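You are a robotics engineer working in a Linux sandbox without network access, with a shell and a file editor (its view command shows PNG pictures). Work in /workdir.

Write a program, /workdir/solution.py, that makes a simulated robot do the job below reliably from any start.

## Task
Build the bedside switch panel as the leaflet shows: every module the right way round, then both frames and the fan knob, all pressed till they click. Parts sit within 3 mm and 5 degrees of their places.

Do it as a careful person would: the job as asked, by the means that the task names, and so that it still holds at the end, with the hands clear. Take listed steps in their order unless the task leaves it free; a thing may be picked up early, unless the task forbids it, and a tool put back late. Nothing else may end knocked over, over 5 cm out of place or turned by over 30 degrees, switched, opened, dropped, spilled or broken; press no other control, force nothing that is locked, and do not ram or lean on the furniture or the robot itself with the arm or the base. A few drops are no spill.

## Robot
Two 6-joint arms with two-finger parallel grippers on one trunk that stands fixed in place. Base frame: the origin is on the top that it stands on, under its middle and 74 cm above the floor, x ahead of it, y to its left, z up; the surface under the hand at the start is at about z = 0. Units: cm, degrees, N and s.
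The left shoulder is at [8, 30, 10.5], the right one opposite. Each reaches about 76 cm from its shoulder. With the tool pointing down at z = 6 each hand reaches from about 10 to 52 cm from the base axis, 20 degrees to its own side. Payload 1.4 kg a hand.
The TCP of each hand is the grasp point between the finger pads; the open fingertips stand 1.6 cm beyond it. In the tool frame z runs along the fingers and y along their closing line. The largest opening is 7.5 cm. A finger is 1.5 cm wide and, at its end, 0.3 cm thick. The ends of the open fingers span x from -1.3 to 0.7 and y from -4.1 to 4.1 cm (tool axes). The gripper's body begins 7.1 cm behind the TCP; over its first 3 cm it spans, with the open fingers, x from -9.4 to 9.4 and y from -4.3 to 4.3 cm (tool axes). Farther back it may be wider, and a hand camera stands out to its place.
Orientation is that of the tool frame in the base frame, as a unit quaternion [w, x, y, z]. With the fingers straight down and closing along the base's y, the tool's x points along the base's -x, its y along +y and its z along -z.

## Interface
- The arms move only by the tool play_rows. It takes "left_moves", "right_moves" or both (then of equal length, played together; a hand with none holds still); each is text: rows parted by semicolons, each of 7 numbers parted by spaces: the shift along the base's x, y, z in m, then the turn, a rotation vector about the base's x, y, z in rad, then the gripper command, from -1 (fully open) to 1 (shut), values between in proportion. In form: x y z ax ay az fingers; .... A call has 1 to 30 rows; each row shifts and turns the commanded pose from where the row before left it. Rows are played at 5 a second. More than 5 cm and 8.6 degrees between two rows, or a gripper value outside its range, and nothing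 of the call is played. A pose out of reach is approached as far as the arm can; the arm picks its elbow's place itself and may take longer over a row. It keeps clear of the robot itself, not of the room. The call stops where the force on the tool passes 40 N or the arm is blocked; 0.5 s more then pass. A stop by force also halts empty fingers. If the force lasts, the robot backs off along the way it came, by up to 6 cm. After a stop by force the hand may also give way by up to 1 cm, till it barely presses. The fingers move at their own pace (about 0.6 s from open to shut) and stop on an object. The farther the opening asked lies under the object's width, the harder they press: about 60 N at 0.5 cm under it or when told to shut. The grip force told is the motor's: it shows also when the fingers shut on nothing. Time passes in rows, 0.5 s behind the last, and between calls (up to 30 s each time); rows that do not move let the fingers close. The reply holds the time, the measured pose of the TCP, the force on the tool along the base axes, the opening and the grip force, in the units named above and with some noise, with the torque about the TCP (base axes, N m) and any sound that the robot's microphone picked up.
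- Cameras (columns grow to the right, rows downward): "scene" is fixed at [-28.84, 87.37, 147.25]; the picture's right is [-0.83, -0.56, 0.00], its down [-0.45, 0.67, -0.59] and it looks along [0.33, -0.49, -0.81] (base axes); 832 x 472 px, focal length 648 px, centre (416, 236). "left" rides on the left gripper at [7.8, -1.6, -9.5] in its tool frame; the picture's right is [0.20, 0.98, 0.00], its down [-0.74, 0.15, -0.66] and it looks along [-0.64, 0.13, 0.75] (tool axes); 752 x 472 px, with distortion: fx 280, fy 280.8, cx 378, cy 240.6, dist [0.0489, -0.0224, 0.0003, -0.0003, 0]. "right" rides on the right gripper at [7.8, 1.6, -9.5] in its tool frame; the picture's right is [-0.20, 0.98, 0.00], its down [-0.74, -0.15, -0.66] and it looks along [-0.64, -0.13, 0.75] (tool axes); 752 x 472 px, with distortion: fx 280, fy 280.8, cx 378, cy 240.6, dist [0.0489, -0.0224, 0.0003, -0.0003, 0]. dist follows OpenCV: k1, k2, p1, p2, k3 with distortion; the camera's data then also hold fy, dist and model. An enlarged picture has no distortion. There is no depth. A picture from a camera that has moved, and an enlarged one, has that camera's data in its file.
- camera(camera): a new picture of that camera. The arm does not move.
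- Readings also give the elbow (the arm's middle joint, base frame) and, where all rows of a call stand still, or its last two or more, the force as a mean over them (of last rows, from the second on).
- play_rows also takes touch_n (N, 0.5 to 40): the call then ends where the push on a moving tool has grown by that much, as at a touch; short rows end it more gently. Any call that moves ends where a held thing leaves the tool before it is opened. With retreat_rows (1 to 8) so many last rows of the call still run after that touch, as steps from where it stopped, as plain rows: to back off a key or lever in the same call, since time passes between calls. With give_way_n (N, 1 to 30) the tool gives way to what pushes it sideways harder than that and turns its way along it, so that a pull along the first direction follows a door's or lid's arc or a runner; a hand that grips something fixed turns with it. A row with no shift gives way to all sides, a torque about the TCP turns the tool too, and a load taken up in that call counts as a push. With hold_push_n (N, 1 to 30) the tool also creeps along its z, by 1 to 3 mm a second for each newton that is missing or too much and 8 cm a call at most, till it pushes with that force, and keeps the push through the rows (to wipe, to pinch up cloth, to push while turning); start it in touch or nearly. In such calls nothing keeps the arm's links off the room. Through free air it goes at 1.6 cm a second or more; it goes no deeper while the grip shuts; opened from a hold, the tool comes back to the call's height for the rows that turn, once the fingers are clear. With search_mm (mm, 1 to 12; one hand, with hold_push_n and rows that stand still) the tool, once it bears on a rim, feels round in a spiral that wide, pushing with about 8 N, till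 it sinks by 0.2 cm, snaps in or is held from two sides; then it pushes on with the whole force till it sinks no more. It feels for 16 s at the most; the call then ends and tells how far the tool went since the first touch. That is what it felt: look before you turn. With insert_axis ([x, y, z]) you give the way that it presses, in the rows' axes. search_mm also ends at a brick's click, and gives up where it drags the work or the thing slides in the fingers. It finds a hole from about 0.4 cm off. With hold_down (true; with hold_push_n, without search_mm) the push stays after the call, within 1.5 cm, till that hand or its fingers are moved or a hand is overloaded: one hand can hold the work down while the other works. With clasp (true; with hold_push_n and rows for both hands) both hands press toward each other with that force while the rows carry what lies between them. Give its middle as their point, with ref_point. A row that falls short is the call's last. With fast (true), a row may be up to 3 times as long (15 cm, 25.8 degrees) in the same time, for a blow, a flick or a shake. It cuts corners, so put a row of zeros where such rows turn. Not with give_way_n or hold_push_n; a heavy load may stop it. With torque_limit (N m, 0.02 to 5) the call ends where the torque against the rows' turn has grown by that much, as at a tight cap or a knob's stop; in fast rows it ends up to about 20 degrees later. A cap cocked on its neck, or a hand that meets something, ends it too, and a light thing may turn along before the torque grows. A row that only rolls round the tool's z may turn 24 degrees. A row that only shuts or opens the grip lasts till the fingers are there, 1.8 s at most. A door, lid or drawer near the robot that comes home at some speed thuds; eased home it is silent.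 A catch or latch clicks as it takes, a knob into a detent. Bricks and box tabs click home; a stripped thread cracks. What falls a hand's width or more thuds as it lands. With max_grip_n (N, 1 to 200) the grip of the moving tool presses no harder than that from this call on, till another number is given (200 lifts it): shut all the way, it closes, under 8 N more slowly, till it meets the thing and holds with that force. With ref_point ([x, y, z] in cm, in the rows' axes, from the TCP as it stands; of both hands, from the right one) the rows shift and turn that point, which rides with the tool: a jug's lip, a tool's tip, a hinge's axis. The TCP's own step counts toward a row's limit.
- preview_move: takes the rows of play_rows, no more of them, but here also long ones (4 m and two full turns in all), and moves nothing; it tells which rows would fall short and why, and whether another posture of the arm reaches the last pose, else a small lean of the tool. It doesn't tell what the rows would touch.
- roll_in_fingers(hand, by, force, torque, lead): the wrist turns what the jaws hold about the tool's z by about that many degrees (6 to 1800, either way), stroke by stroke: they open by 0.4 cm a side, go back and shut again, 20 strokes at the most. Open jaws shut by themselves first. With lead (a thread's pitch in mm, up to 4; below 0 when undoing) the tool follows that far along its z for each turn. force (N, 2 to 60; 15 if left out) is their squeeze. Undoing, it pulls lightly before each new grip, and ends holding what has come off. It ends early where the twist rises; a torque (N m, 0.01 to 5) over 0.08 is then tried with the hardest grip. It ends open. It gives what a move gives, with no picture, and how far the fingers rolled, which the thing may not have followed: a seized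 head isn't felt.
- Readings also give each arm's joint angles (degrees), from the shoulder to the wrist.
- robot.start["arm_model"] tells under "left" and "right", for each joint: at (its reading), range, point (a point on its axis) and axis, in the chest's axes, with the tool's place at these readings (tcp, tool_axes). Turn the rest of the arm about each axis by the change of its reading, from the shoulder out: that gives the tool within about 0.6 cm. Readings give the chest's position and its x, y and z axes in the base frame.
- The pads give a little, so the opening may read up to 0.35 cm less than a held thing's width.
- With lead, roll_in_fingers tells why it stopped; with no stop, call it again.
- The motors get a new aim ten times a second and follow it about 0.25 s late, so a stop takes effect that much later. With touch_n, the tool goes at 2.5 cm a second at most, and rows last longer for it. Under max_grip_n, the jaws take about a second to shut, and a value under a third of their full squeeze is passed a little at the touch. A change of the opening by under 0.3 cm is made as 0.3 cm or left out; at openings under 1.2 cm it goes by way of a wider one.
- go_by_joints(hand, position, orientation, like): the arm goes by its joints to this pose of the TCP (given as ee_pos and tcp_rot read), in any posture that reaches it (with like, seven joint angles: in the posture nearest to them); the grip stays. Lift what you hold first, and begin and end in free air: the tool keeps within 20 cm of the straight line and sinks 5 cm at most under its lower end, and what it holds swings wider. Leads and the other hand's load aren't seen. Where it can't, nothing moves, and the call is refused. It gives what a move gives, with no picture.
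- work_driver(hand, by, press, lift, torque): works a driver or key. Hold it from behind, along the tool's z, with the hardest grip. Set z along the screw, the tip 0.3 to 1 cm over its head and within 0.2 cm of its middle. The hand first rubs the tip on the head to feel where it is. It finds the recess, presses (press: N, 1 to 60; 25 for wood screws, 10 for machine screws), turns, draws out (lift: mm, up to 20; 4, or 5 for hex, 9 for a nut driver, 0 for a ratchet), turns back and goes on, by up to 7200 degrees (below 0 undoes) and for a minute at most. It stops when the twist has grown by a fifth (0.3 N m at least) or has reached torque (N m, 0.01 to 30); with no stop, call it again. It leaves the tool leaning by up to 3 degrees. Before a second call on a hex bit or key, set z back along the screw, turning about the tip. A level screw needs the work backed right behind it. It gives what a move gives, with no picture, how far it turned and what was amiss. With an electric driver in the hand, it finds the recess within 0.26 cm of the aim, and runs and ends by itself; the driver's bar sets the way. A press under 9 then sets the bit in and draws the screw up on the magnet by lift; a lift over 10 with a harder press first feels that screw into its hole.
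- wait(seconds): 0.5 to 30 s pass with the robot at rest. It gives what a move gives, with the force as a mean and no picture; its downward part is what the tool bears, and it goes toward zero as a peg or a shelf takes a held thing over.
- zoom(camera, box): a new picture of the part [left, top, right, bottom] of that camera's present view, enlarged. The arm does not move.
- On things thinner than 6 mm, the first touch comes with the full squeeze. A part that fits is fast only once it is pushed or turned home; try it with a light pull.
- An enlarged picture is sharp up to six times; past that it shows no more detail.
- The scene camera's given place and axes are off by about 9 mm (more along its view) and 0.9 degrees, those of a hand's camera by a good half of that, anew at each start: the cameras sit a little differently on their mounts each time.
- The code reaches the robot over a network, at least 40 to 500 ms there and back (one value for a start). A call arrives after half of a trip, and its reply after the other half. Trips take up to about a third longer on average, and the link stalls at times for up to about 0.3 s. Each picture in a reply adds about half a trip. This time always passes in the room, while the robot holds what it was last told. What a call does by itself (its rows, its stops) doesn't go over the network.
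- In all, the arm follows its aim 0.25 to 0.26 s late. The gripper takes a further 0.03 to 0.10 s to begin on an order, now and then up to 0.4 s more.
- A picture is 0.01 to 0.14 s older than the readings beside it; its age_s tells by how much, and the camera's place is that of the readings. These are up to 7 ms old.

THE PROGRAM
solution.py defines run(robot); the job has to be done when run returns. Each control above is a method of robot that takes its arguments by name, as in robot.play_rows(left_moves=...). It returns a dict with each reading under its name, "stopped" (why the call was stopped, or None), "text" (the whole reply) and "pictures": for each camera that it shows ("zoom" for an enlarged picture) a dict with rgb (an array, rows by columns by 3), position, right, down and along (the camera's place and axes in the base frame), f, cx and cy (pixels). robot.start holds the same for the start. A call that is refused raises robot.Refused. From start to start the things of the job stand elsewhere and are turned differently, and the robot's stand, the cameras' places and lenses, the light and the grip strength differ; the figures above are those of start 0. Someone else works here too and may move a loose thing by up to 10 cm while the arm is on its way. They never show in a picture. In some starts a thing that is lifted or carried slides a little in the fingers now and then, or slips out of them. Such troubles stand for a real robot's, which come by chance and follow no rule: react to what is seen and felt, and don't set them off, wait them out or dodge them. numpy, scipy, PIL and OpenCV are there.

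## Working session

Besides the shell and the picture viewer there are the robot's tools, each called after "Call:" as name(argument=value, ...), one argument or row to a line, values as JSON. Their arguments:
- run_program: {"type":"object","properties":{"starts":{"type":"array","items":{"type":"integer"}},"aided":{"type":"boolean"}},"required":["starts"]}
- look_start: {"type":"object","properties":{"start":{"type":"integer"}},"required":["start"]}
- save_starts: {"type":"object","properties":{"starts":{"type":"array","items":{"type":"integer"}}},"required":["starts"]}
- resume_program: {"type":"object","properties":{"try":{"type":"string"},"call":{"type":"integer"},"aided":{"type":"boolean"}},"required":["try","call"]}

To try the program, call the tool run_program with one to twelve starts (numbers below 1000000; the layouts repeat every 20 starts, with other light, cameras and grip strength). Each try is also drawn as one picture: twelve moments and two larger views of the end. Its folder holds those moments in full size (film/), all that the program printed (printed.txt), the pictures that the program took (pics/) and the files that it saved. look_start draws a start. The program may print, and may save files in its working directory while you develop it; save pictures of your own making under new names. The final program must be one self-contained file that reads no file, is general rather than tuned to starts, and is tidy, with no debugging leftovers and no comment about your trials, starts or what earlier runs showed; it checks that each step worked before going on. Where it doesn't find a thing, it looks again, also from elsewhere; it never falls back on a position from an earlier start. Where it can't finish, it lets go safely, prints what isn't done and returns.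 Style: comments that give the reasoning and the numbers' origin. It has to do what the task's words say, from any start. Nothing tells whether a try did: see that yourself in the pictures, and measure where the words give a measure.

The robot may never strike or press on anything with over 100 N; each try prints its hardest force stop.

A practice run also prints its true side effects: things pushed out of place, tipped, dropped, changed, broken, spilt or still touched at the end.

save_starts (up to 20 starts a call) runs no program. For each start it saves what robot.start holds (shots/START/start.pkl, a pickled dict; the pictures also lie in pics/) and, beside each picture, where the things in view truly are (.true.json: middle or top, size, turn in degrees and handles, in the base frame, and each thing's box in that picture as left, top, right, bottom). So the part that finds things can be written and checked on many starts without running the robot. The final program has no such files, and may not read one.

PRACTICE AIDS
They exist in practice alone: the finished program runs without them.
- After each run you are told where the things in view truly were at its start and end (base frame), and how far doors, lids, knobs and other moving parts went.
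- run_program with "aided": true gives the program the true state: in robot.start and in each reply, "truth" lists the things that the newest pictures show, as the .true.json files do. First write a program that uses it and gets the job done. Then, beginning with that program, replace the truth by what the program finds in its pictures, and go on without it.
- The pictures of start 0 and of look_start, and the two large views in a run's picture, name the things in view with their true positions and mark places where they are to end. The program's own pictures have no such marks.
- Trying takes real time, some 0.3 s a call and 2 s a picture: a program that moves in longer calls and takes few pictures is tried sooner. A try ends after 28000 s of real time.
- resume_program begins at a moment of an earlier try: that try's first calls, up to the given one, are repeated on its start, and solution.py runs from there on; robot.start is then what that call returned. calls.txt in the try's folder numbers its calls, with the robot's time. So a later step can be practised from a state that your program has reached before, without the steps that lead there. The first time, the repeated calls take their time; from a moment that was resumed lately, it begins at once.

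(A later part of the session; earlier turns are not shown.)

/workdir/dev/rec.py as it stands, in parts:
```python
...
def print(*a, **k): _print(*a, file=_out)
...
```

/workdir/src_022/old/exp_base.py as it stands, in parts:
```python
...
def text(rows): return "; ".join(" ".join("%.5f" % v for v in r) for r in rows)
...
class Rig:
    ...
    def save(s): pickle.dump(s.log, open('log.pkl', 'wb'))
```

View /workdir/runs/023_start59/film.png

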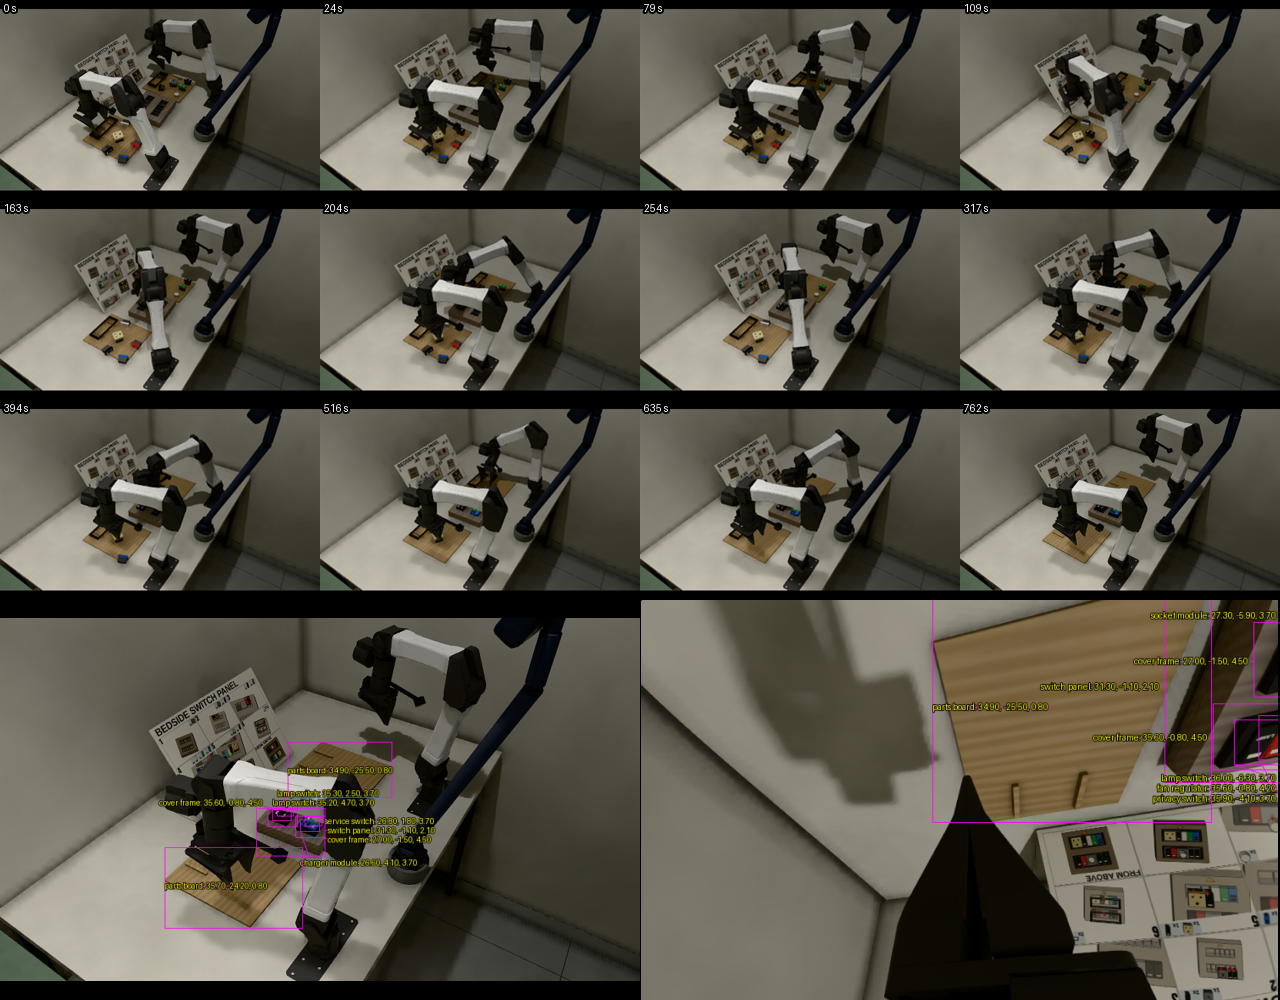

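```bash
cd /workdir; mkdir -p tmp; cat > tmp/end023.py <<'EOF'
import numpy as np
E = {
52: ((36.0,-1.1,-82), [("lamp",41.1,-6.0,3.7,-82),("lamp",39.8,2.8,3.7,-82),("regulator",40.3,-0.5,4.2,-82),("privacy",40.8,-3.8,3.7,-82),("lamp",39.4,5.0,3.7,-82),("charger",30.9,3.8,3.7,-82),("service",31.3,1.6,3.7,-82),("blank",31.6,-0.6,3.7,98),("lamp",31.9,-2.8,3.7,-82),("socket",32.4,-6.1,3.7,-82),("frame",40.3,-0.5,4.5,-81),("frame",31.8,-1.7,4.5,-81),("knob",40.3,-0.5,6.2,122)]),
53: ((23.1,-5.7,173), [("lamp",28.1,-10.6,3.7,173),("lamp",25.8,-10.4,3.7,173),("regulator",22.5,-10.0,4.2,173),("privacy",19.2,-9.6,3.7,173),("lamp",22.5,-1.4,3.7,173),("charger",29.1,-2.2,3.7,173),("service",26.9,-1.9,3.7,173),("blank",24.7,-1.6,3.7,-7),("lamp",17.0,-9.3,3.7,173),("socket",19.2,-0.9,3.7,173),("frame",22.5,-10.0,4.5,-7),("frame",23.6,-1.5,4.5,173),("knob",22.5,-10.0,6.2,144)]),
54: ((35.9,2.6,-2), [("lamp",36.9,-1.7,3.7,-2),("lamp",32.7,7.0,3.7,-1),("regulator",36.0,6.9,4.2,-1),("privacy",39.4,6.8,3.7,-1),("lamp",41.6,6.7,3.7,-2),("charger",30.3,-1.5,3.7,-2),("service",32.5,-1.6,3.7,-2),("blank",34.7,-1.7,3.7,-2),("lamp",30.5,7.1,3.7,-1),("socket",40.2,-1.8,3.7,-1),("frame",36.0,6.9,4.5,179),("frame",35.8,-1.7,4.5,178),("knob",36.0,6.9,6.2,171)]),
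55: ((24.9,-10.0,-92), [("lamp",20.6,-11.0,3.7,-92),("lamp",29.4,-6.9,3.7,-92),("regulator",29.2,-10.2,4.2,-92),("privacy",29.1,-13.6,3.7,-93),("lamp",29.5,-4.7,3.7,-93),("charger",20.8,-4.3,3.7,-92),("service",20.8,-6.5,3.7,-92),("blank",20.7,-8.8,3.7,-92),("lamp",29.0,-15.8,3.7,-92),("socket",20.4,-14.3,3.7,-93),("frame",29.2,-10.2,4.5,-93),("frame",20.6,-9.9,4.5,-93),("knob",29.2,-10.2,6.2,-151)]),
56: ((33.9,4.9,-94), [("lamp",29.5,4.1,3.7,-94),("lamp",38.6,10.2,3.7,-94),("regulator",38.2,4.6,4.2,-94),("privacy",38.0,1.3,3.7,-94),("lamp",38.4,7.9,3.7,-94),("charger",30.0,10.8,3.7,-94),("service",29.9,8.6,3.7,-94),("blank",29.7,6.3,3.7,-94),("lamp",37.8,-0.9,3.7,-94),("socket",29.3,0.8,3.7,-94),("frame",38.2,4.6,4.5,86),("frame",29.6,5.2,4.5,-94),("knob",38.2,4.6,6.2,94)]),
57: ((27.9,-1.4,-91), [("lamp",32.3,4.1,3.7,-91),("lamp",32.3,1.9,3.7,-91),("regulator",32.2,-1.5,4.2,-91),("privacy",32.2,-4.8,3.7,-91),("lamp",32.1,-7.0,3.7,-91),("charger",23.7,4.2,3.7,-91),("service",23.6,2.0,3.7,-91),("blank",23.7,-0.2,3.7,-91),("lamp",23.6,-2.5,3.7,-91),("socket",23.6,-5.8,3.7,-91),("frame",32.2,-1.5,4.5,-91),("frame",23.6,-1.4,4.5,89),("knob",32.2,-1.5,6.2,-98)]),
58: ((33.3,3.2,-89), [("lamp",37.6,8.9,3.7,-89),("lamp",29.1,2.0,3.7,-89),("regulator",37.6,3.3,4.2,-89),("privacy",37.7,0.0,3.7,-89),("lamp",37.6,6.6,3.7,-89),("charger",29.0,8.7,3.7,-89),("service",29.0,6.5,3.7,-89),("blank",29.0,4.3,3.7,91),("lamp",37.7,-2.2,3.7,-89),("socket",29.1,-1.3,3.7,-89),("frame",37.6,3.3,4.5,-89),("frame",29.0,3.1,4.5,-89),("knob",37.6,3.3,6.2,131)]),
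59: ((31.3,-1.1,-86), [("lamp",35.2,4.7,3.7,-86),("lamp",36.0,-6.3,3.7,-85),("regulator",35.6,-0.8,4.2,-86),("privacy",35.9,-4.1,3.7,-86),("lamp",35.3,2.5,3.7,-86),("charger",26.6,4.1,3.7,-86),("service",26.8,1.8,3.7,-86),("blank",26.9,-0.4,3.7,94),("socket",27.3,-5.9,3.7,-86),("frame",35.6,-0.8,4.5,-86),("frame",27.0,-1.5,4.5,94),("knob",35.6,-0.8,6.2,-55)]),
}
P,R=2.225,4.3
S=[("regulator",0,1),("lamp",-1.5,1),("lamp",-2.5,1),("privacy",1.5,1),("lamp",2.5,1),("blank",-.5,-1),("service",-1.5,-1),("charger",-2.5,-1),("lamp",.5,-1),("socket",2,-1),("frame",0,1),("frame",0,-1),("knob",0,1)]
for s,((px,py,a),parts) in E.items():
    c,n=np.cos(np.radians(a)),np.sin(np.radians(a))
    worst=wa=0; used=set()
    for k,x,y,z,t in parts:
        u,v=(x-px)*c+(y-py)*n,-(x-px)*n+(y-py)*c
        d,i=min((np.hypot(u-su*P,v-sv*R),i) for i,(sk,su,sv) in enumerate(S) if sk==k)
        used.add(i); worst=max(worst,d)
        if k!="knob":
            m=180 if k in("blank","frame") else 360
            wa=max(wa,abs((t-a+m/2)%m-m/2))
    print(s,"worst mm %.1f"%(10*worst),"worst deg",wa,"unlisted",[S[i] for i in range(13) if i not in used])
EOF
python3 tmp/end023.py; ls runs/023_start59/film; ls runs/023_start59/pics | tail -5
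```

```text
52 worst mm 0.8 worst deg 1.0 unlisted []
53 worst mm 1.1 worst deg 0 unlisted []
54 worst mm 1.1 worst deg 1.0 unlisted []
55 worst mm 1.5 worst deg 1.0 unlisted []
56 worst mm 0.9 worst deg 0 unlisted []
57 worst mm 0.8 worst deg 0 unlisted []
58 worst mm 1.2 worst deg 0 unlisted []
59 worst mm 1.3 worst deg 1.0 unlisted [('lamp', 0.5, -1)]
00_0s.png
01_24s.png
02_79s.png
03_109s.png
04_163s.png
05_204s.png
06_254s.png
07_317s.png
08_394s.png
09_516s.png
10_635s.png
11_762s.png
497_zoom.png
504_zoom.json
504_zoom.png
510_zoom.json
510_zoom.png
```

```bash
cd /workdir; ls runs/023_start59/pics/*.png | tail -24; tail -50 runs/023_start59/calls.txt
python3 - <<'EOF'
import glob
from PIL import Image
fs=sorted(glob.glob('/workdir/runs/023_start59/pics/*zoom.png'))[-6:]
ims=[Image.open(f).convert('RGB').resize((640,402)) for f in fs]
W=Image.new('RGB',(1280,1206))
for i,im in enumerate(ims): W.paste(im,((i%2)*640,(i//2)*402))
W.save('/workdir/tmp/last59.png'); print(fs)
EOF
```

```text
runs/023_start59/pics/337_zoom.png
runs/023_start59/pics/344_zoom.png
runs/023_start59/pics/349_zoom.png
runs/023_start59/pics/352_zoom.png
runs/023_start59/pics/358_zoom.png
runs/023_start59/pics/362_zoom.png
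runs/023_start59/pics/369_zoom.png
runs/023_start59/pics/378_zoom.png
runs/023_start59/pics/385_zoom.png
runs/023_start59/pics/392_zoom.png
runs/023_start59/pics/398_zoom.png
runs/023_start59/pics/405_zoom.png
runs/023_start59/pics/418_zoom.png
runs/023_start59/pics/427_zoom.png
runs/023_start59/pics/436_zoom.png
runs/023_start59/pics/443_zoom.png
runs/023_start59/pics/456_zoom.png
runs/023_start59/pics/465_zoom.png
runs/023_start59/pics/473_zoom.png
runs/023_start59/pics/481_zoom.png
runs/023_start59/pics/490_zoom.png
runs/023_start59/pics/497_zoom.png
runs/023_start59/pics/504_zoom.png
runs/023_start59/pics/510_zoom.png
422 691.5 s zoom
423 692.5 s play_rows
424 694.0 s play_rows
425 696.2 s play_rows
426 697.9 s play_rows
427 699.6 s play_rows
428 702.7 s play_rows
429 705.9 s play_rows
430 706.0 s zoom
431 707.0 s play_rows
432 709.2 s play_rows
433 711.0 s play_rows
434 712.1 s play_rows
435 713.0 s play_rows
436 718.5 s play_rows
437 718.6 s zoom
438 719.6 s play_rows
439 720.5 s play_rows
440 721.4 s play_rows
441 722.2 s play_rows
442 723.1 s play_rows
443 724.4 s play_rows
444 726.2 s play_rows
445 727.7 s play_rows
446 727.9 s zoom
447 728.9 s play_rows
448 730.2 s play_rows
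449 732.1 s play_rows
450 733.5 s play_rows
451 735.0 s play_rows
452 737.9 s play_rows
453 738.1 s zoom
454 739.1 s play_rows
455 741.2 s play_rows
456 742.0 s play_rows
457 743.3 s play_rows
458 744.4 s play_rows
459 746.1 s play_rows
460 746.2 s zoom
461 747.5 s play_rows
462 748.4 s play_rows
463 749.7 s play_rows
464 751.5 s play_rows
465 753.0 s play_rows
466 753.2 s zoom
467 754.2 s play_rows
468 755.8 s play_rows
469 758.1 s play_rows
470 759.5 s play_rows
471 762.1 s play_rows
['/workdir/runs/023_start59/pics/473_zoom.png', '/workdir/runs/023_start59/pics/481_zoom.png', '/workdir/runs/023_start59/pics/490_zoom.png', '/workdir/runs/023_start59/pics/497_zoom.png', '/workdir/runs/023_start59/pics/504_zoom.png', '/workdir/runs/023_start59/pics/510_zoom.png']
```

View /workdir/tmp/last59.png

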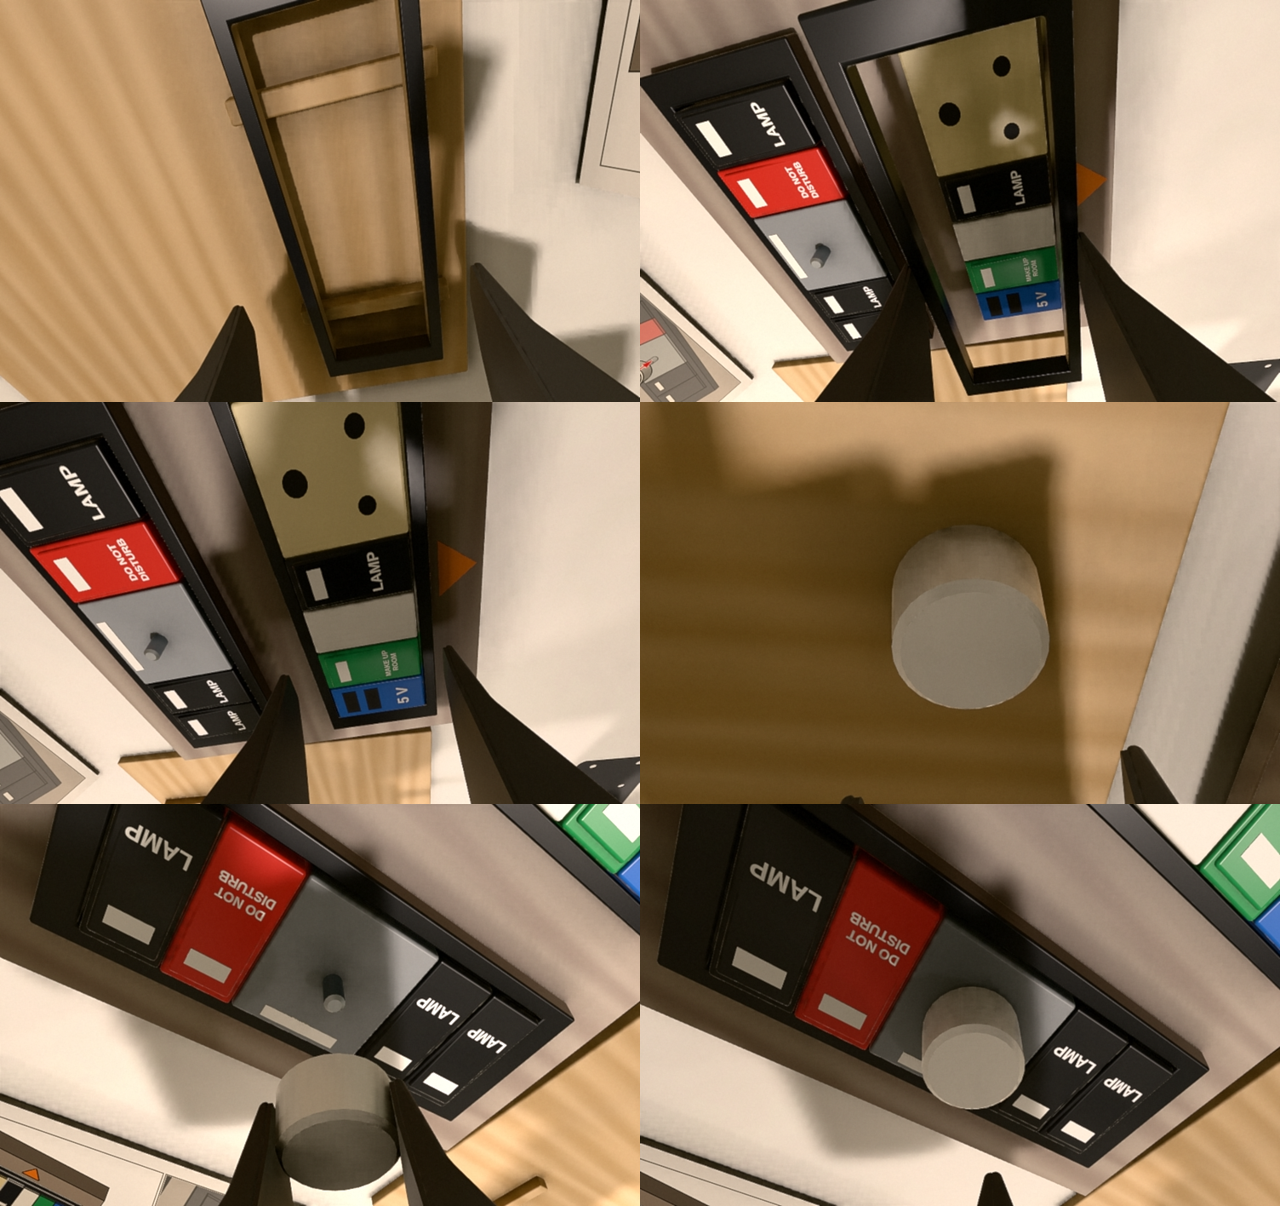

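```bash
cd /workdir; python3 - <<'EOF'
import glob,re
for d in sorted(glob.glob('runs/022_start*')+glob.glob('runs/023_start*'), key=lambda s:int(s.split('start')[1])):
    rows=[l.split() for l in open(d+'/calls.txt') if l.strip()]
    cams=[(int(r[0]),float(r[1])) for r in rows if r[3]=='camera']
    groups=[]
    for n,t in cams:
        if groups and n-groups[-1][-1][0]<=5: groups[-1].append((n,t))
        else: groups.append([(n,t)])
    print(d, len(rows), [(g[0][0],round(g[0][1]),len(g)) for g in groups])
EOF
sed -n 1500,1995p solution.py
```

```text
runs/022_start40 517 [(2, 3, 18), (224, 484, 9)]
runs/022_start41 433 [(2, 3, 18)]
runs/022_start42 458 [(2, 2, 18)]
runs/022_start43 487 [(2, 2, 18), (210, 343, 9), (305, 492, 9)]
runs/022_start44 430 [(2, 2, 18), (149, 246, 9)]
runs/022_start45 375 [(2, 3, 18)]
runs/022_start46 365 [(2, 2, 18)]
runs/022_start47 444 [(2, 2, 18)]
runs/022_start48 424 [(2, 2, 18)]
runs/022_start49 469 [(2, 2, 18), (66, 108, 18)]
runs/022_start50 481 [(2, 2, 18)]
runs/022_start51 451 [(2, 2, 18), (66, 111, 9)]
runs/023_start52 491 [(2, 3, 18), (173, 302, 9)]
runs/023_start53 450 [(2, 2, 18), (160, 252, 9)]
runs/023_start54 424 [(2, 2, 18)]
runs/023_start55 469 [(2, 2, 18)]
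runs/023_start56 383 [(2, 2, 18), (273, 425, 9)]
runs/023_start57 429 [(2, 2, 18)]
runs/023_start58 450 [(2, 2, 18)]
runs/023_start59 471 [(2, 2, 18), (63, 108, 9)]
        turns.append(pose(part.T[:3, :3], 0))
    yaws = spin(Z, np.arange(0, 360, 90.0 if part.shape is KNOB and len(turns) == 1 else 30.0))
    spots = shift(*free_spots(ground, part.shape).T)
    places = (spots[:, None, None] @ yaws[:, None] @ [lay(part.shape, turn) for turn in turns]).reshape(-1, 4, 4)
    return places[ground.room(apply(places, part.shape.points), 1) > -Ground.MARGINS[1][1] - 0.1]


class Step:
    """One pick and place: which arm, its grasp and that grasp's width, where to, and whether that is the goal."""

    def __init__(self, cost, arm, grasp, width, place, last):
        self.cost, self.arm, self.grasp, self.width, self.place, self.last = cost, arm, grasp, width, place, last


def plan(arms, ground, part, goals, all_ways, tight):
    """The first step of the cheapest way to bring a part to one of the goals, or None."""
    grasps, goals = grasps_of(part.shape, all_ways), np.array(goals)

    def costs(places, spare, tight=False):
        return np.concatenate([grasp_costs(arm, ground, places, grasps, spare, tight) for arm in arms], axis=1)

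    def step(total, place, last):
        best = total.argmin()
        arm, grasp = divmod(best, len(grasps.poses))
        return Step(total[best], arms[arm], grasps.poses[grasp], grasps.width[grasp], place[best], last)

    take = costs(part.T[None], 2.0, tight)[0]
    if not np.isfinite(take).any():
        return None
    # Leaning counts the more where the part is pressed in.
    put = costs(goals, 3.0) * 4 + np.tile(np.where(grasps.last, 0, np.inf), len(arms))
    best = step(take + put.min(0), goals[put.argmin(0)], True)
    extra = 2.0  # the cost of putting a part down and taking it anew
    if best.cost > take.min() + put.min() + extra:
        places = free_places(ground, part, tight)
        hold = costs(places, 5.0)
        detour = sum(np.linalg.norm(places[:, :3, 3] - end[:3, 3], axis=1) for end in (part.T, goals[0])) / 100
        onward = put.min(0)
        for _ in range(3):
            via = hold + ((hold + onward).min(1) + detour + extra)[:, None]
            onward = via.min(0)
            best = min(best, step(take + onward, places[via.argmin(0)], False), key=lambda option: option.cost)
    return best if np.isfinite(best.cost) else None


def plan_aside(arms, ground, part, grasps, held, away_from):
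    """The cheapest step that puts a part down anywhere 9 cm or more from a point, or None."""
    places = free_places(ground, part)
    places = places[np.linalg.norm(places[:, :3, 3] - away_from, axis=1) > 9]
    steps = []
    for arm in arms if len(places) else ():
        total = grasp_costs(arm, ground, places, grasps, 3.0) + (places[:, Z, Z] < 0.5)[:, None]
        total += np.linalg.norm(places[:, :3, 3] - part.middle, axis=1)[:, None] / 50
        if not held:
            total += grasp_costs(arm, ground, part.T[None], grasps, 2.0)
        place, grasp = np.unravel_index(total.argmin(), total.shape)
        if np.isfinite(total.min()):
            steps.append(Step(total.min(), arm, grasps.poses[grasp], grasps.width[grasp], places[place], False))
    return min(steps, key=lambda step: step.cost, default=None)


# ---------------------------------------------------------------- the job

# Where the left tool goes to look round (x, y, yaw, lean), about as high as its wrist lets it look down.
# Between them these views show every spot of its half of the table at least twice, and the panel thrice.
LOOKOUTS = [(30, 32, -60, 5), (34, 23, -45, 5), (34, 11, -45, 10), (30, 8, -105, 10), (26, 8, -90, 5),
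            (18, 14, -15, 5), (22, 11, 15, 5), (28, 32, 45, 5), (28, 38, 60, 5)]
WAITING = (24, 35, 0, 5)

# Every part's seat on the panel, in the leaflet's order; a cap ends on the rim, a frame on the panel.
SEATS = [(kind, shift(u * PITCH, v * ROW, RIM + CAP_HEIGHT)) for kind, u, v, _ in SLOTS]
SEATS += [("frame", shift(0, v * ROW, FRAME_HEIGHT + 0.04)) for v in (1, -1)] + [("knob", shift(0, ROW, 3.1))]
ENTRY = {"frame": 1.4, "knob": 1.1}  # how high over its seat a part begins to go in; a module, by its body
PROUD = 0.6  # about how high over its seat a part stands before it is pressed
CLOSE_REACHES = (0.6, 0.4, 0.25, 0.15, 0.1)


def lookout(hand, x, y, yaw, lean):
    return tool_pose((x, y * SIDE[hand], 17), yaw * SIDE[hand], lean)


def around(shape, T, margin):
    """Points that frame a shape with a margin, for an enlarged picture."""
    return (apply(T, shape.corners)[:, None] + margin * np.r_[np.eye(3)[:2], -np.eye(3)[:2]]).reshape(-1, 3)


class Job:
    def __init__(self, robot):
        self.link = Link(robot)
        self.arms = {hand: Arm(self.link, hand) for hand in SIDE}
        self.working = None  # the arm that is not waiting at its side
        self.panel, self.boards, self.parts, self.refuted = None, {}, [], []
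        self.fitted, self.open_seats = [], list(SEATS)
        self.spots = set()  # where a part may have tumbled, on a grid of 5 cm
        self.rounds = Counter()  # how often each hand has looked round

    # ------------------------------------------------------------ knowing where things are

    @property
    def bases(self):
        return [self.panel, *self.boards.values()]

    def others(self, part=None):
        """All things that stand on the table, but for one."""
        held = [arm.part for arm in self.arms.values()]
        return [thing for thing in self.bases + self.parts if thing is not part and thing not in held]

    def missing(self):
        needed, known = Counter(kind for kind, _ in self.open_seats), Counter(part.kind for part in self.parts)
        return list((needed - known).elements())

    def lookouts(self, hand):
        """The poses for a hand's next look round. They vary, to show what the last ones left hidden or in shadow."""
        turn = np.radians(137.5 * self.rounds[hand])  # by the golden angle no set comes twice
        change = np.array([2 * np.cos(turn), 2 * np.sin(turn), 12 * np.sin(2 * turn), 0]) * (turn > 0)
        self.rounds[hand] += 1
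        return [lookout(hand, *(place + change * (-1) ** k)) for k, place in enumerate(LOOKOUTS)]

    def first_survey(self):
        """Looks round with both hands, and calibrates them on what they see. Tells whether that worked."""
        views = []
        for hand, arm in self.arms.items():
            for T in self.lookouts(hand):
                arm.play(arm.rows([np.clip(inverse(hand, T), LOWEST, HIGHEST)]))
                views.append(arm.look())
            arm.play(arm.rows([inverse(hand, lookout(hand, *WAITING))]))
        landmarks = calibrate({hand: arm.calibration for hand, arm in self.arms.items()}, views)
        if landmarks:
            self.panel, *boards = landmarks
            self.boards = dict(zip(SIDE, boards))
            self.add_parts(views, SIDE)
        return bool(landmarks)

    def survey(self, hands):
        """Looks round anew on the sides of these hands, as something is not where it was."""
        views = []
        for arm in sorted((self.arms[hand] for hand in hands), key=lambda arm: arm is not self.working):
            self.use(arm)
            if not arm.part:
                arm.set_opening(FULL_OPENING)
            ground = Ground(self.others())
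            for T in self.lookouts(arm.hand):
                arm.travel(T, ground)
                views.append(arm.calibration.prepare(arm.look()))
        area = self.panel.T[:2, 3] - 15, self.panel.T[:2, 3] + 15
        yaws = heading(self.panel.T[:3, X]) + np.arange(-60, 61, 3.0)
        poses = search(PANEL, shift(z=PANEL_TOP), views, area, yaws, 0.25, 8) + [self.panel.T]
        close = near(views, self.panel.middle)
        found = best_fit(self.panel.shape, poses, close, [], (0.8, 0.5, 0.3, 0.2), (0.6, 0.1, 0.3, 2))
        if found.score > 0.35:
            self.panel.T = level(found.T, PANEL_TOP)
        self.boards.update({hand: find_board(views, hand, self.panel) for hand in hands})
        self.add_parts(views, hands)

    def add_parts(self, views, hands):
        """Puts what the views show of the hands' sides in the place of what was known of them."""
        held = [arm.part for arm in self.arms.values()]
        self.parts = [part for part in self.parts
                      if part in held or all(part.middle[Y] * SIDE[hand] < -3 for hand in hands)]
        spots = np.array(sorted(self.spots), float)
        self.parts += find_parts(views, hands, self.missing(), self.others(), self.bases, self.refuted, spots)

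    def suspect(self, point, reach):
        """Notes that a part may have tumbled within so many cm of a point."""
        self.spots |= {(x, y, 0) for x in range(5, 50, 5) for y in range(-50, 51, 5)
                       if np.hypot(x - point[X], y - point[Y]) < reach}

    def survey_near(self, point):
        """A thing is moved by 10 cm at the most, so from further out it stays on its side."""
        self.suspect(point, 7)
        self.survey([hand for hand in SIDE if point[Y] * SIDE[hand] > -10])

    def find_again(self, part, view):
        """Fits a loose part in a close view. Tells whether it is still there."""
        others = self.others(part)
        # A single view tells little of the tilt, so that stays about as the survey found it.
        found, slack = Fit(part.T), slack_of(part.T, 0.4, 0.35, 0.7, 3)
        across = np.linalg.svd([part.middle - view.T[:3, 3]])[2][1:]  # two directions at right angles to the sight
        for offset in itertools.product((0, 0.6, -0.6), repeat=2):
            if found.score < 0.72:  # the right fit scores 0.7 to 0.9; one that locks on a rocker's outline, 0.6
                tried = fit(part.shape, shift(*offset @ across) @ part.T, [view], others, CLOSE_REACHES, slack)
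                found = max(found, tried, key=lambda option: option.evidence)
        there = Thing(part.shape, found.T)
        # A module that lies face down has the outline of an upright one that is sunk in its floor.
        corners = apply(found.T, part.shape.corners)
        sunk = floor_at(corners, self.boards.values()).min() - corners[:, Z].min()
        # The colour's misfit reaches 3 on an upright part, and 6 on a lying one with its body in the hand's shadow.
        misfit = colour_misfits(there, [part.kind], [view], others)[0]
        wrong = found.score < 0.45 or sunk > 0.8 or misfit > (4.5 if found.T[Z, Z] > 0.7 else 8)
        if wrong and len(edges_in_sight(view, part, others)) > 20:  # else other parts hide too much of it to tell
            self.refuted.append(part)
        if wrong or found.evidence < 8:
            return False
        part.T = found.T
        read_mark(part, [view], others)
        return True

    def find_in_hand(self, arm, view):
        """Measures how the part sits in the fingers. Their pads leave it free to slide and tip in their plane."""
        def tried(x, z, lean, slide, tip):
            hold = shift(x, 0, TIP + z) @ spin(Y, lean) @ shift(z=-TIP) @ arm.hold
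            axes = np.kron(np.eye(2), hold[:3, :3])
            slack = axes.T @ np.diag(np.square([slide, 0.1, slide, 0.4, tip, 0.4])) @ axes
            return fit(arm.part.shape, arm.T @ hold, [view], [], CLOSE_REACHES, slack)

        options = [(0, tried(0, 0, 0, 0.25, 0.6))]
        # A dark foot before a dark slot may pass for a tipped one, so a slip has to fit clearly better.
        if options[0][1].score < 0.8:
            options += [(3, tried(x, z, 0, 0.3, 1.5)) for x, z in ((0.6, 0), (-0.6, 0), (0, 0.6), (0, -0.6))]
            options += [(6, tried(0, 0, lean, 0.4, 4)) for lean in (0, -10, 10)]
        _, found = max(options, key=lambda option: option[1].evidence - option[0])
        if found.score > 0.42:
            arm.hold = inv(arm.T) @ found.T
        arm.part.T = arm.T @ arm.hold

    def find_panel_again(self, view, hiding):
        """The panel's pose as this view has it, or None if it is not where it was."""
        def tried(step):
            T = self.panel.T @ shift(step * PITCH)
            return fit(self.panel.shape, T, [view], [hiding], CLOSE_REACHES, slack_of(T, 0.4, 0.25, 0.5, 1))

        # Moved by just a pitch it would still fit in part, so these places are tried too.
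        found, *shifted = map(tried, (0, -1, 1))
        if found.score < 0.5 or found.count < 30 or found.score < max(other.score for other in shifted) - 0.03:
            return None
        self.panel.T = level(found.T, PANEL_TOP)
        return found.T

    # ------------------------------------------------------------ handling a part

    def use(self, arm):
        """Only one arm works at a time; the other one waits at its side."""
        if self.working not in (None, arm):
            self.working.travel(lookout(self.working.hand, *WAITING), Ground(self.others()))
        self.working = arm

    def let_go(self, arm):
        if arm.part:
            arm.part.T = arm.T @ arm.hold
        arm.part = None
        arm.set_opening(max(arm.opening, arm.width) + PLAY)
        arm.rise(HOVER, pause=3)

    def lost(self, arm):
        """Tells whether the part has left the fingers, and then looks for it."""
        if arm.holds:
            return False
        part = arm.part
        self.parts.remove(part)
        self.let_go(arm)
        self.survey_near(part.middle)
        return True

    def take(self, part, step):
        """Takes a part up. Tells whether the hand holds it; if not, what is known has been renewed."""
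        arm, planned = step.arm, part.T
        self.use(arm)
        arm.set_opening(step.width + PLAY)
        if not arm.travel(shift(z=HOVER) @ part.T @ step.grasp, Ground(self.others())):
            return False
        if not self.find_again(part, arm.look_at(around(part.shape, part.T, 2.0))):
            arm.bar(arm.T)  # if it is there after all, the next look is from elsewhere
            self.survey_near(part.middle)
            return False
        distance, angle = apart(planned, part.T)
        if distance > 1.0 or angle > 8:  # moved, or the other way round: that needs a new plan
            return False
        goal = part.T @ step.grasp
        arm.play(arm.line(shift(z=HOVER - 1) @ goal))
        if arm.lower(goal, 0.3) < 0.45:
            # The closing pads centre the part and square it; the rest of the tool's error stays in the hold.
            arm.part, arm.width, arm.source = part, step.width, part.T
            arm.hold = inv(step.grasp @ nudge(gap(goal, arm.T) * [1, 0, 1, 0, 1, 0]))
            arm.set_opening(0)
            arm.play(arm.still(2))
            if arm.holds:
                arm.rise(HOVER)
                return not self.lost(arm)
        arm.width = step.width
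        arm.bar(goal)
        self.let_go(arm)
        self.survey_near(part.middle)
        return False

    def put_down(self, arm, place):
        """Puts the part down on a free place. Tells whether the hand is empty now."""
        part, goal = arm.part, place @ inv(arm.hold)
        arrived = arm.travel(shift(z=HOVER) @ goal, Ground(self.others()))
        if self.lost(arm):
            return True
        if not arrived:
            return False
        self.find_in_hand(arm, arm.look_at(around(part.shape, arm.T @ arm.hold, 2.0)))
        goal = place @ inv(arm.hold)
        # Aimed 0.6 cm too deep, so that it surely stands; something is in the way if it stops 0.8 cm too high.
        if arm.lower(shift(z=-0.6) @ goal, 0.85) < 1.4:
            self.let_go(arm)
            part.T = shift(z=place[Z, 3] - part.T[Z, 3]) @ part.T
            return True
        arm.bar(goal)
        arm.rise(HOVER - 1)
        self.survey_near(place[:3, 3])
        return self.lost(arm)

    def put_aside(self, arm):
        """Empties the hand, on any free place that it reaches, or else where it took the part."""
        for _ in range(3):
            arm.part.T = arm.T @ arm.hold
            grasps = Grasps([(inv(arm.hold), arm.width, 0, False)])
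            step = plan_aside([arm], Ground(self.others()), arm.part, grasps, True, self.panel.middle)
            if self.put_down(arm, step.place if step else arm.source):
                return
        arm.lower(shift(z=-20) @ arm.T, 0)
        self.let_go(arm)

    def put_in(self, arm, seat):
        """Stands the part in its seat on the panel. Tells whether it did; the hand ends empty."""
        part = arm.part
        for attempt in range(7):
            arrived = arm.travel(shift(z=HOVER) @ self.panel.T @ seat @ inv(arm.hold), Ground(self.others()))
            if self.lost(arm):
                return False
            view = arm.look_at(np.r_[around(part.shape, arm.T @ arm.hold, 1),
                                     around(part.shape, self.panel.T @ seat, 4)])
            self.find_in_hand(arm, view)
            read_mark(part, [view], [])
            if not arrived or apart(part.T, self.panel.T @ seat)[1] > 30:
                break
            panel = self.find_panel_again(view, part)
            if panel is None:
                self.survey([arm.hand])
                continue
            if leeway(arm.calibration.joints(panel @ seat @ inv(arm.hold))) < 0:
                break
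            # Each new attempt aims a little elsewhere, in a sunflower's pattern, lest the same error recur.
            beside = shift(*0.07 * np.sqrt(attempt) * spin(Z, 137.5 * attempt)[:3, X])
            if self.guide_in(arm, beside @ panel @ seat, panel[:3, X] * self.free_side(seat)):
                self.let_go(arm)
                return True
            arm.rise((panel @ seat)[Z, 3] + HOVER - (arm.T @ arm.hold)[Z, 3])
        if not self.lost(arm):
            self.put_aside(arm)
        return False

    def free_side(self, seat):
        """Which way along the row a module has no neighbour yet, if it has one on the other side."""
        ways = [(seat - other)[:3, 3] for _, other in self.fitted]
        return sum(np.sign(x) for x, y, z in ways if abs(x) < 1.6 * PITCH and np.hypot(y, z) < 0.1)

    def guide_in(self, arm, place, aside):
        """Lowers the part to its place. Tells whether it went in."""
        entry = ENTRY.get(arm.part.kind, MODULE_HEIGHT - CAP_HEIGHT)
        goal = place @ inv(arm.hold)
        # The joints trail their aims by a millimetre or two. Coming down in stages, each stage makes good
        # what the last one fell short by.
        for over in (1.0, 0.7, 0.5, 0.4, 0.3):
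            arm.play(arm.line(shift(z=entry + over) @ goal))
            if over < 1 and np.hypot(*gap(place, arm.T @ arm.hold)[:2]) < 0.06:
                break
        entered = arm.enter(goal, entry, aside)
        return entered

    def press_home(self, shape, seat):
        """Presses on a part that stands in its seat, with the hand that does so most upright."""
        pokes, arms = pokes_of(shape), list(self.arms.values())
        ground, place = Ground(self.others()), self.panel.T @ seat @ shift(z=PROUD)
        part = Thing(shape, place)
        costs = [grasp_costs(arm, ground, place[None], pokes, 3.0)[0] + 0.7 * (arm is not self.working)
                 + apart(arm.T, place @ pokes.poses)[1] / 300 for arm in arms]
        if not np.isfinite(costs).any():
            return
        which, best = divmod(np.argmin(costs), len(pokes.poses))
        arm, poke = arms[which], pokes.poses[best]
        self.use(arm)
        arm.set_opening(pokes.width[best])
        if not arm.travel(shift(z=3) @ place @ poke, Ground(self.others() + [part])):
            return
        panel = self.find_panel_again(arm.look_at(around(shape, place, 5)), part)
        if panel is None:
            self.survey([arm.hand])
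            return
        goal = panel @ seat @ poke
        arm.play(arm.line(shift(z=1.8) @ goal))
        if arm.T[Z, 3] - goal[Z, 3] < 2.45:  # else it has met a part that is not in its seat but on it
            arm.press(goal)
        arm.rise(HOVER)

    def secure(self, shape, seat):
        """Presses a part till it clicks, and after it any other whose latch may have let go, nearest first.

        Pressed while still in the fingers, a part would be levered or lifted out of its latch again.
        """
        others = sorted(self.fitted, key=lambda other: apart(other[1], seat)[0]) if self.link.pops else []
        for shape, seat in [(shape, seat)] * 3 + others:
            if self.link.snaps - self.link.pops <= len(self.fitted):
                self.press_home(shape, seat)

    # ------------------------------------------------------------ the leaflet's steps

    def next_step(self, kind, seat):
        """The part of this kind that is easiest to bring to the seat, and the first step for it."""
        arms = list(self.arms.values())
        turns = (0,) if KINDS[kind].marks else KINDS[kind].turns
        goals = self.panel.T @ seat @ spin(Z, np.array(turns, float))
        parts = [part for part in self.parts if part.kind == kind]
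        if kind == "frame":  # the right board's frame latches only on the near row, which comes last
            rests = (self.boards["right"].T @ shift(y=REST_AHEAD))[:3, 3]
            parts = [] if kind in self.missing() else [max(parts, key=lambda part: np.linalg.norm(part.middle - rests))]
        parts = [part for part in parts if part.middle[Z] > PANEL_TOP] or parts  # one on the panel is in the way
        for all_ways, tight in ((False, False), (True, False), (True, True)):
            steps = [(part, plan(arms, Ground(self.others(part)), part, goals, all_ways, tight)) for part in parts]
            steps = [(part, step) for part, step in steps if step]
            if steps:
                return min(steps, key=lambda option: option[1].cost)
            # Where no finger gets round a part just because of its neighbours, the nearest makes way.
            pairs = [(np.linalg.norm(part.middle - other.middle) - other.shape.radius, part, other)
                     for part in parts if all_ways and plan(arms, Ground(self.bases), part, goals, all_ways, tight)
                     for other in self.parts if other is not part]
            for distance, part, other in sorted(pairs, key=lambda pair: pair[0]):
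                ground = Ground(self.others(other))
                step = plan_aside(arms, ground, other, grasps_of(other.shape, True), False, part.middle)
                if step and distance < 6:
                    return other, step
        return None, None

    def bring(self, kind, seat):
        """Stands a part of this kind in its seat. Gives that part, or None."""
        reaches = [0, 15, 0, 70]  # how far round the panel each further search looks for a part that tumbled
        for _ in range(24):
            # A part that is lost may lie on the seat, so it is searched for before another one is brought.
            part, step = (None, None) if kind in self.missing() and len(reaches) > 2 else self.next_step(kind, seat)
            if step is None:
                if not reaches:
                    break
                self.suspect(self.panel.middle, reaches.pop(0))
                self.survey(SIDE)
                for arm in self.arms.values():
                    arm.barred = []
            elif self.take(part, step):
                if step.last:
                    if self.put_in(step.arm, inv(self.panel.T) @ step.place):
                        return part
                elif not self.put_down(step.arm, step.place):
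                    self.put_aside(step.arm)
        return None

    def install(self):
        """Fits the next part of the leaflet. Tells whether it clicked in."""
        (kind, seat), snaps = self.open_seats[0], self.link.snaps
        self.spots = set()
        for arm in self.arms.values():
            arm.barred = []
        for _ in range(4):
            part = self.bring(kind, seat)
            if part is None:
                break
            self.parts.remove(part)
            self.open_seats.pop(0)
            self.secure(part.shape, seat)
            if self.link.snaps > snaps:
                self.fitted.append((part.shape, seat))
                self.panel.shape = panel_shape(self.fitted)
                return True
            # It is taken out and put in anew.
            self.open_seats.insert(0, (kind, seat))
            self.parts.append(Thing(part.shape, self.panel.T @ seat @ shift(z=PROUD), kind))
        return False

    def build(self):
        if not any(self.first_survey() for _ in range(3)):
            return
        if self.missing():  # what isn't found isn't kept clear of either
            self.survey(SIDE)
        while self.open_seats and self.install():
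            pass

    def clear_hands(self):
        if self.working:
            if self.working.part:
                self.put_aside(self.working)
            self.use(None)


def run(robot):
    job = Job(robot)
    try:
        job.build()
    except robot.Refused as refusal:
        print("A call was refused:", refusal)
    job.clear_hands()
    if job.open_seats:
        print("Not fitted:", ", ".join(kind for kind, _ in job.open_seats))
    elif job.link.snaps - job.link.pops < len(SEATS):
        print("All parts are in their places, but a latch was heard to let go and did not take again.")
    else:
        print("All modules, both frames and the knob clicked in.")
```

```bash
cd /workdir; python3 - <<'EOF'
import glob,re,os
from PIL import Image, ImageDraw
cases=[('022_start40',224),('022_start43',210),('022_start43',305),('022_start44',149),('022_start49',66),('022_start51',66),('023_start52',173),('023_start53',160),('023_start56',273),('023_start59',63)]
w,h=420,264
for part in range(2):
    W=Image.new('RGB',(w*3,h*5))
    for r,(d,n) in enumerate(cases[part*5:part*5+5]):
        rows=[l.split() for l in open(f'runs/{d}/calls.txt') if l.strip()]
        zooms=[int(x[0]) for x in rows if x[3]=='zoom']
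        fs=sorted(glob.glob(f'runs/{d}/pics/*zoom.png'),key=lambda f:int(os.path.basename(f).split('_')[0]))
        k=sum(z<n for z in zooms)
        print(d,n,len(zooms),len(fs),'last zooms',zooms[k-3:k],'seq',''.join({'play_rows':'p','zoom':'Z','camera':'C'}.get(x[3],'?') for x in rows[n-22:n+1]))
        for c,j in enumerate((k-2,k-1,k)):
            im=Image.open(fs[j]).convert('RGB').resize((w,h)); ImageDraw.Draw(im).text((4,4),f'{d} call {zooms[j]} (survey {n})',fill=(255,255,0))
            W.paste(im,(c*w,r*h))
    W.save(f'tmp/extra{part}.png')
EOF
```

```text
022_start40 224 68 68 last zooms [197, 207, 215] seq ppppZpppppppZppppppppCp
022_start43 210 64 64 last zooms [193, 201, 208] seq ppppZpppppppZppppppZpCp
022_start43 305 64 64 last zooms [281, 289, 296] seq pppppZppppppZppppppppCp
022_start44 149 54 54 last zooms [126, 135, 147] seq pppppppZpppppppppppZpCp
022_start49 66 62 62 last zooms [47, 56, 64] seq ppZppppppppZpppppppZpCp
022_start51 66 56 56 last zooms [46, 53, 60] seq pZppppppZppppppZpppppCp
023_start52 173 66 66 last zooms [152, 160, 166] seq ZpppppppZpppppZppppppCp
023_start53 160 63 63 last zooms [145, 152, 158] seq ZpppppZppppppZpppppZpCp
023_start56 273 47 47 last zooms [255, 264, 271] seq pppZppppppppZppppppZpCp
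023_start59 63 60 60 last zooms [46, 53, 61] seq ppppZppppppZpppppppZpCp
```

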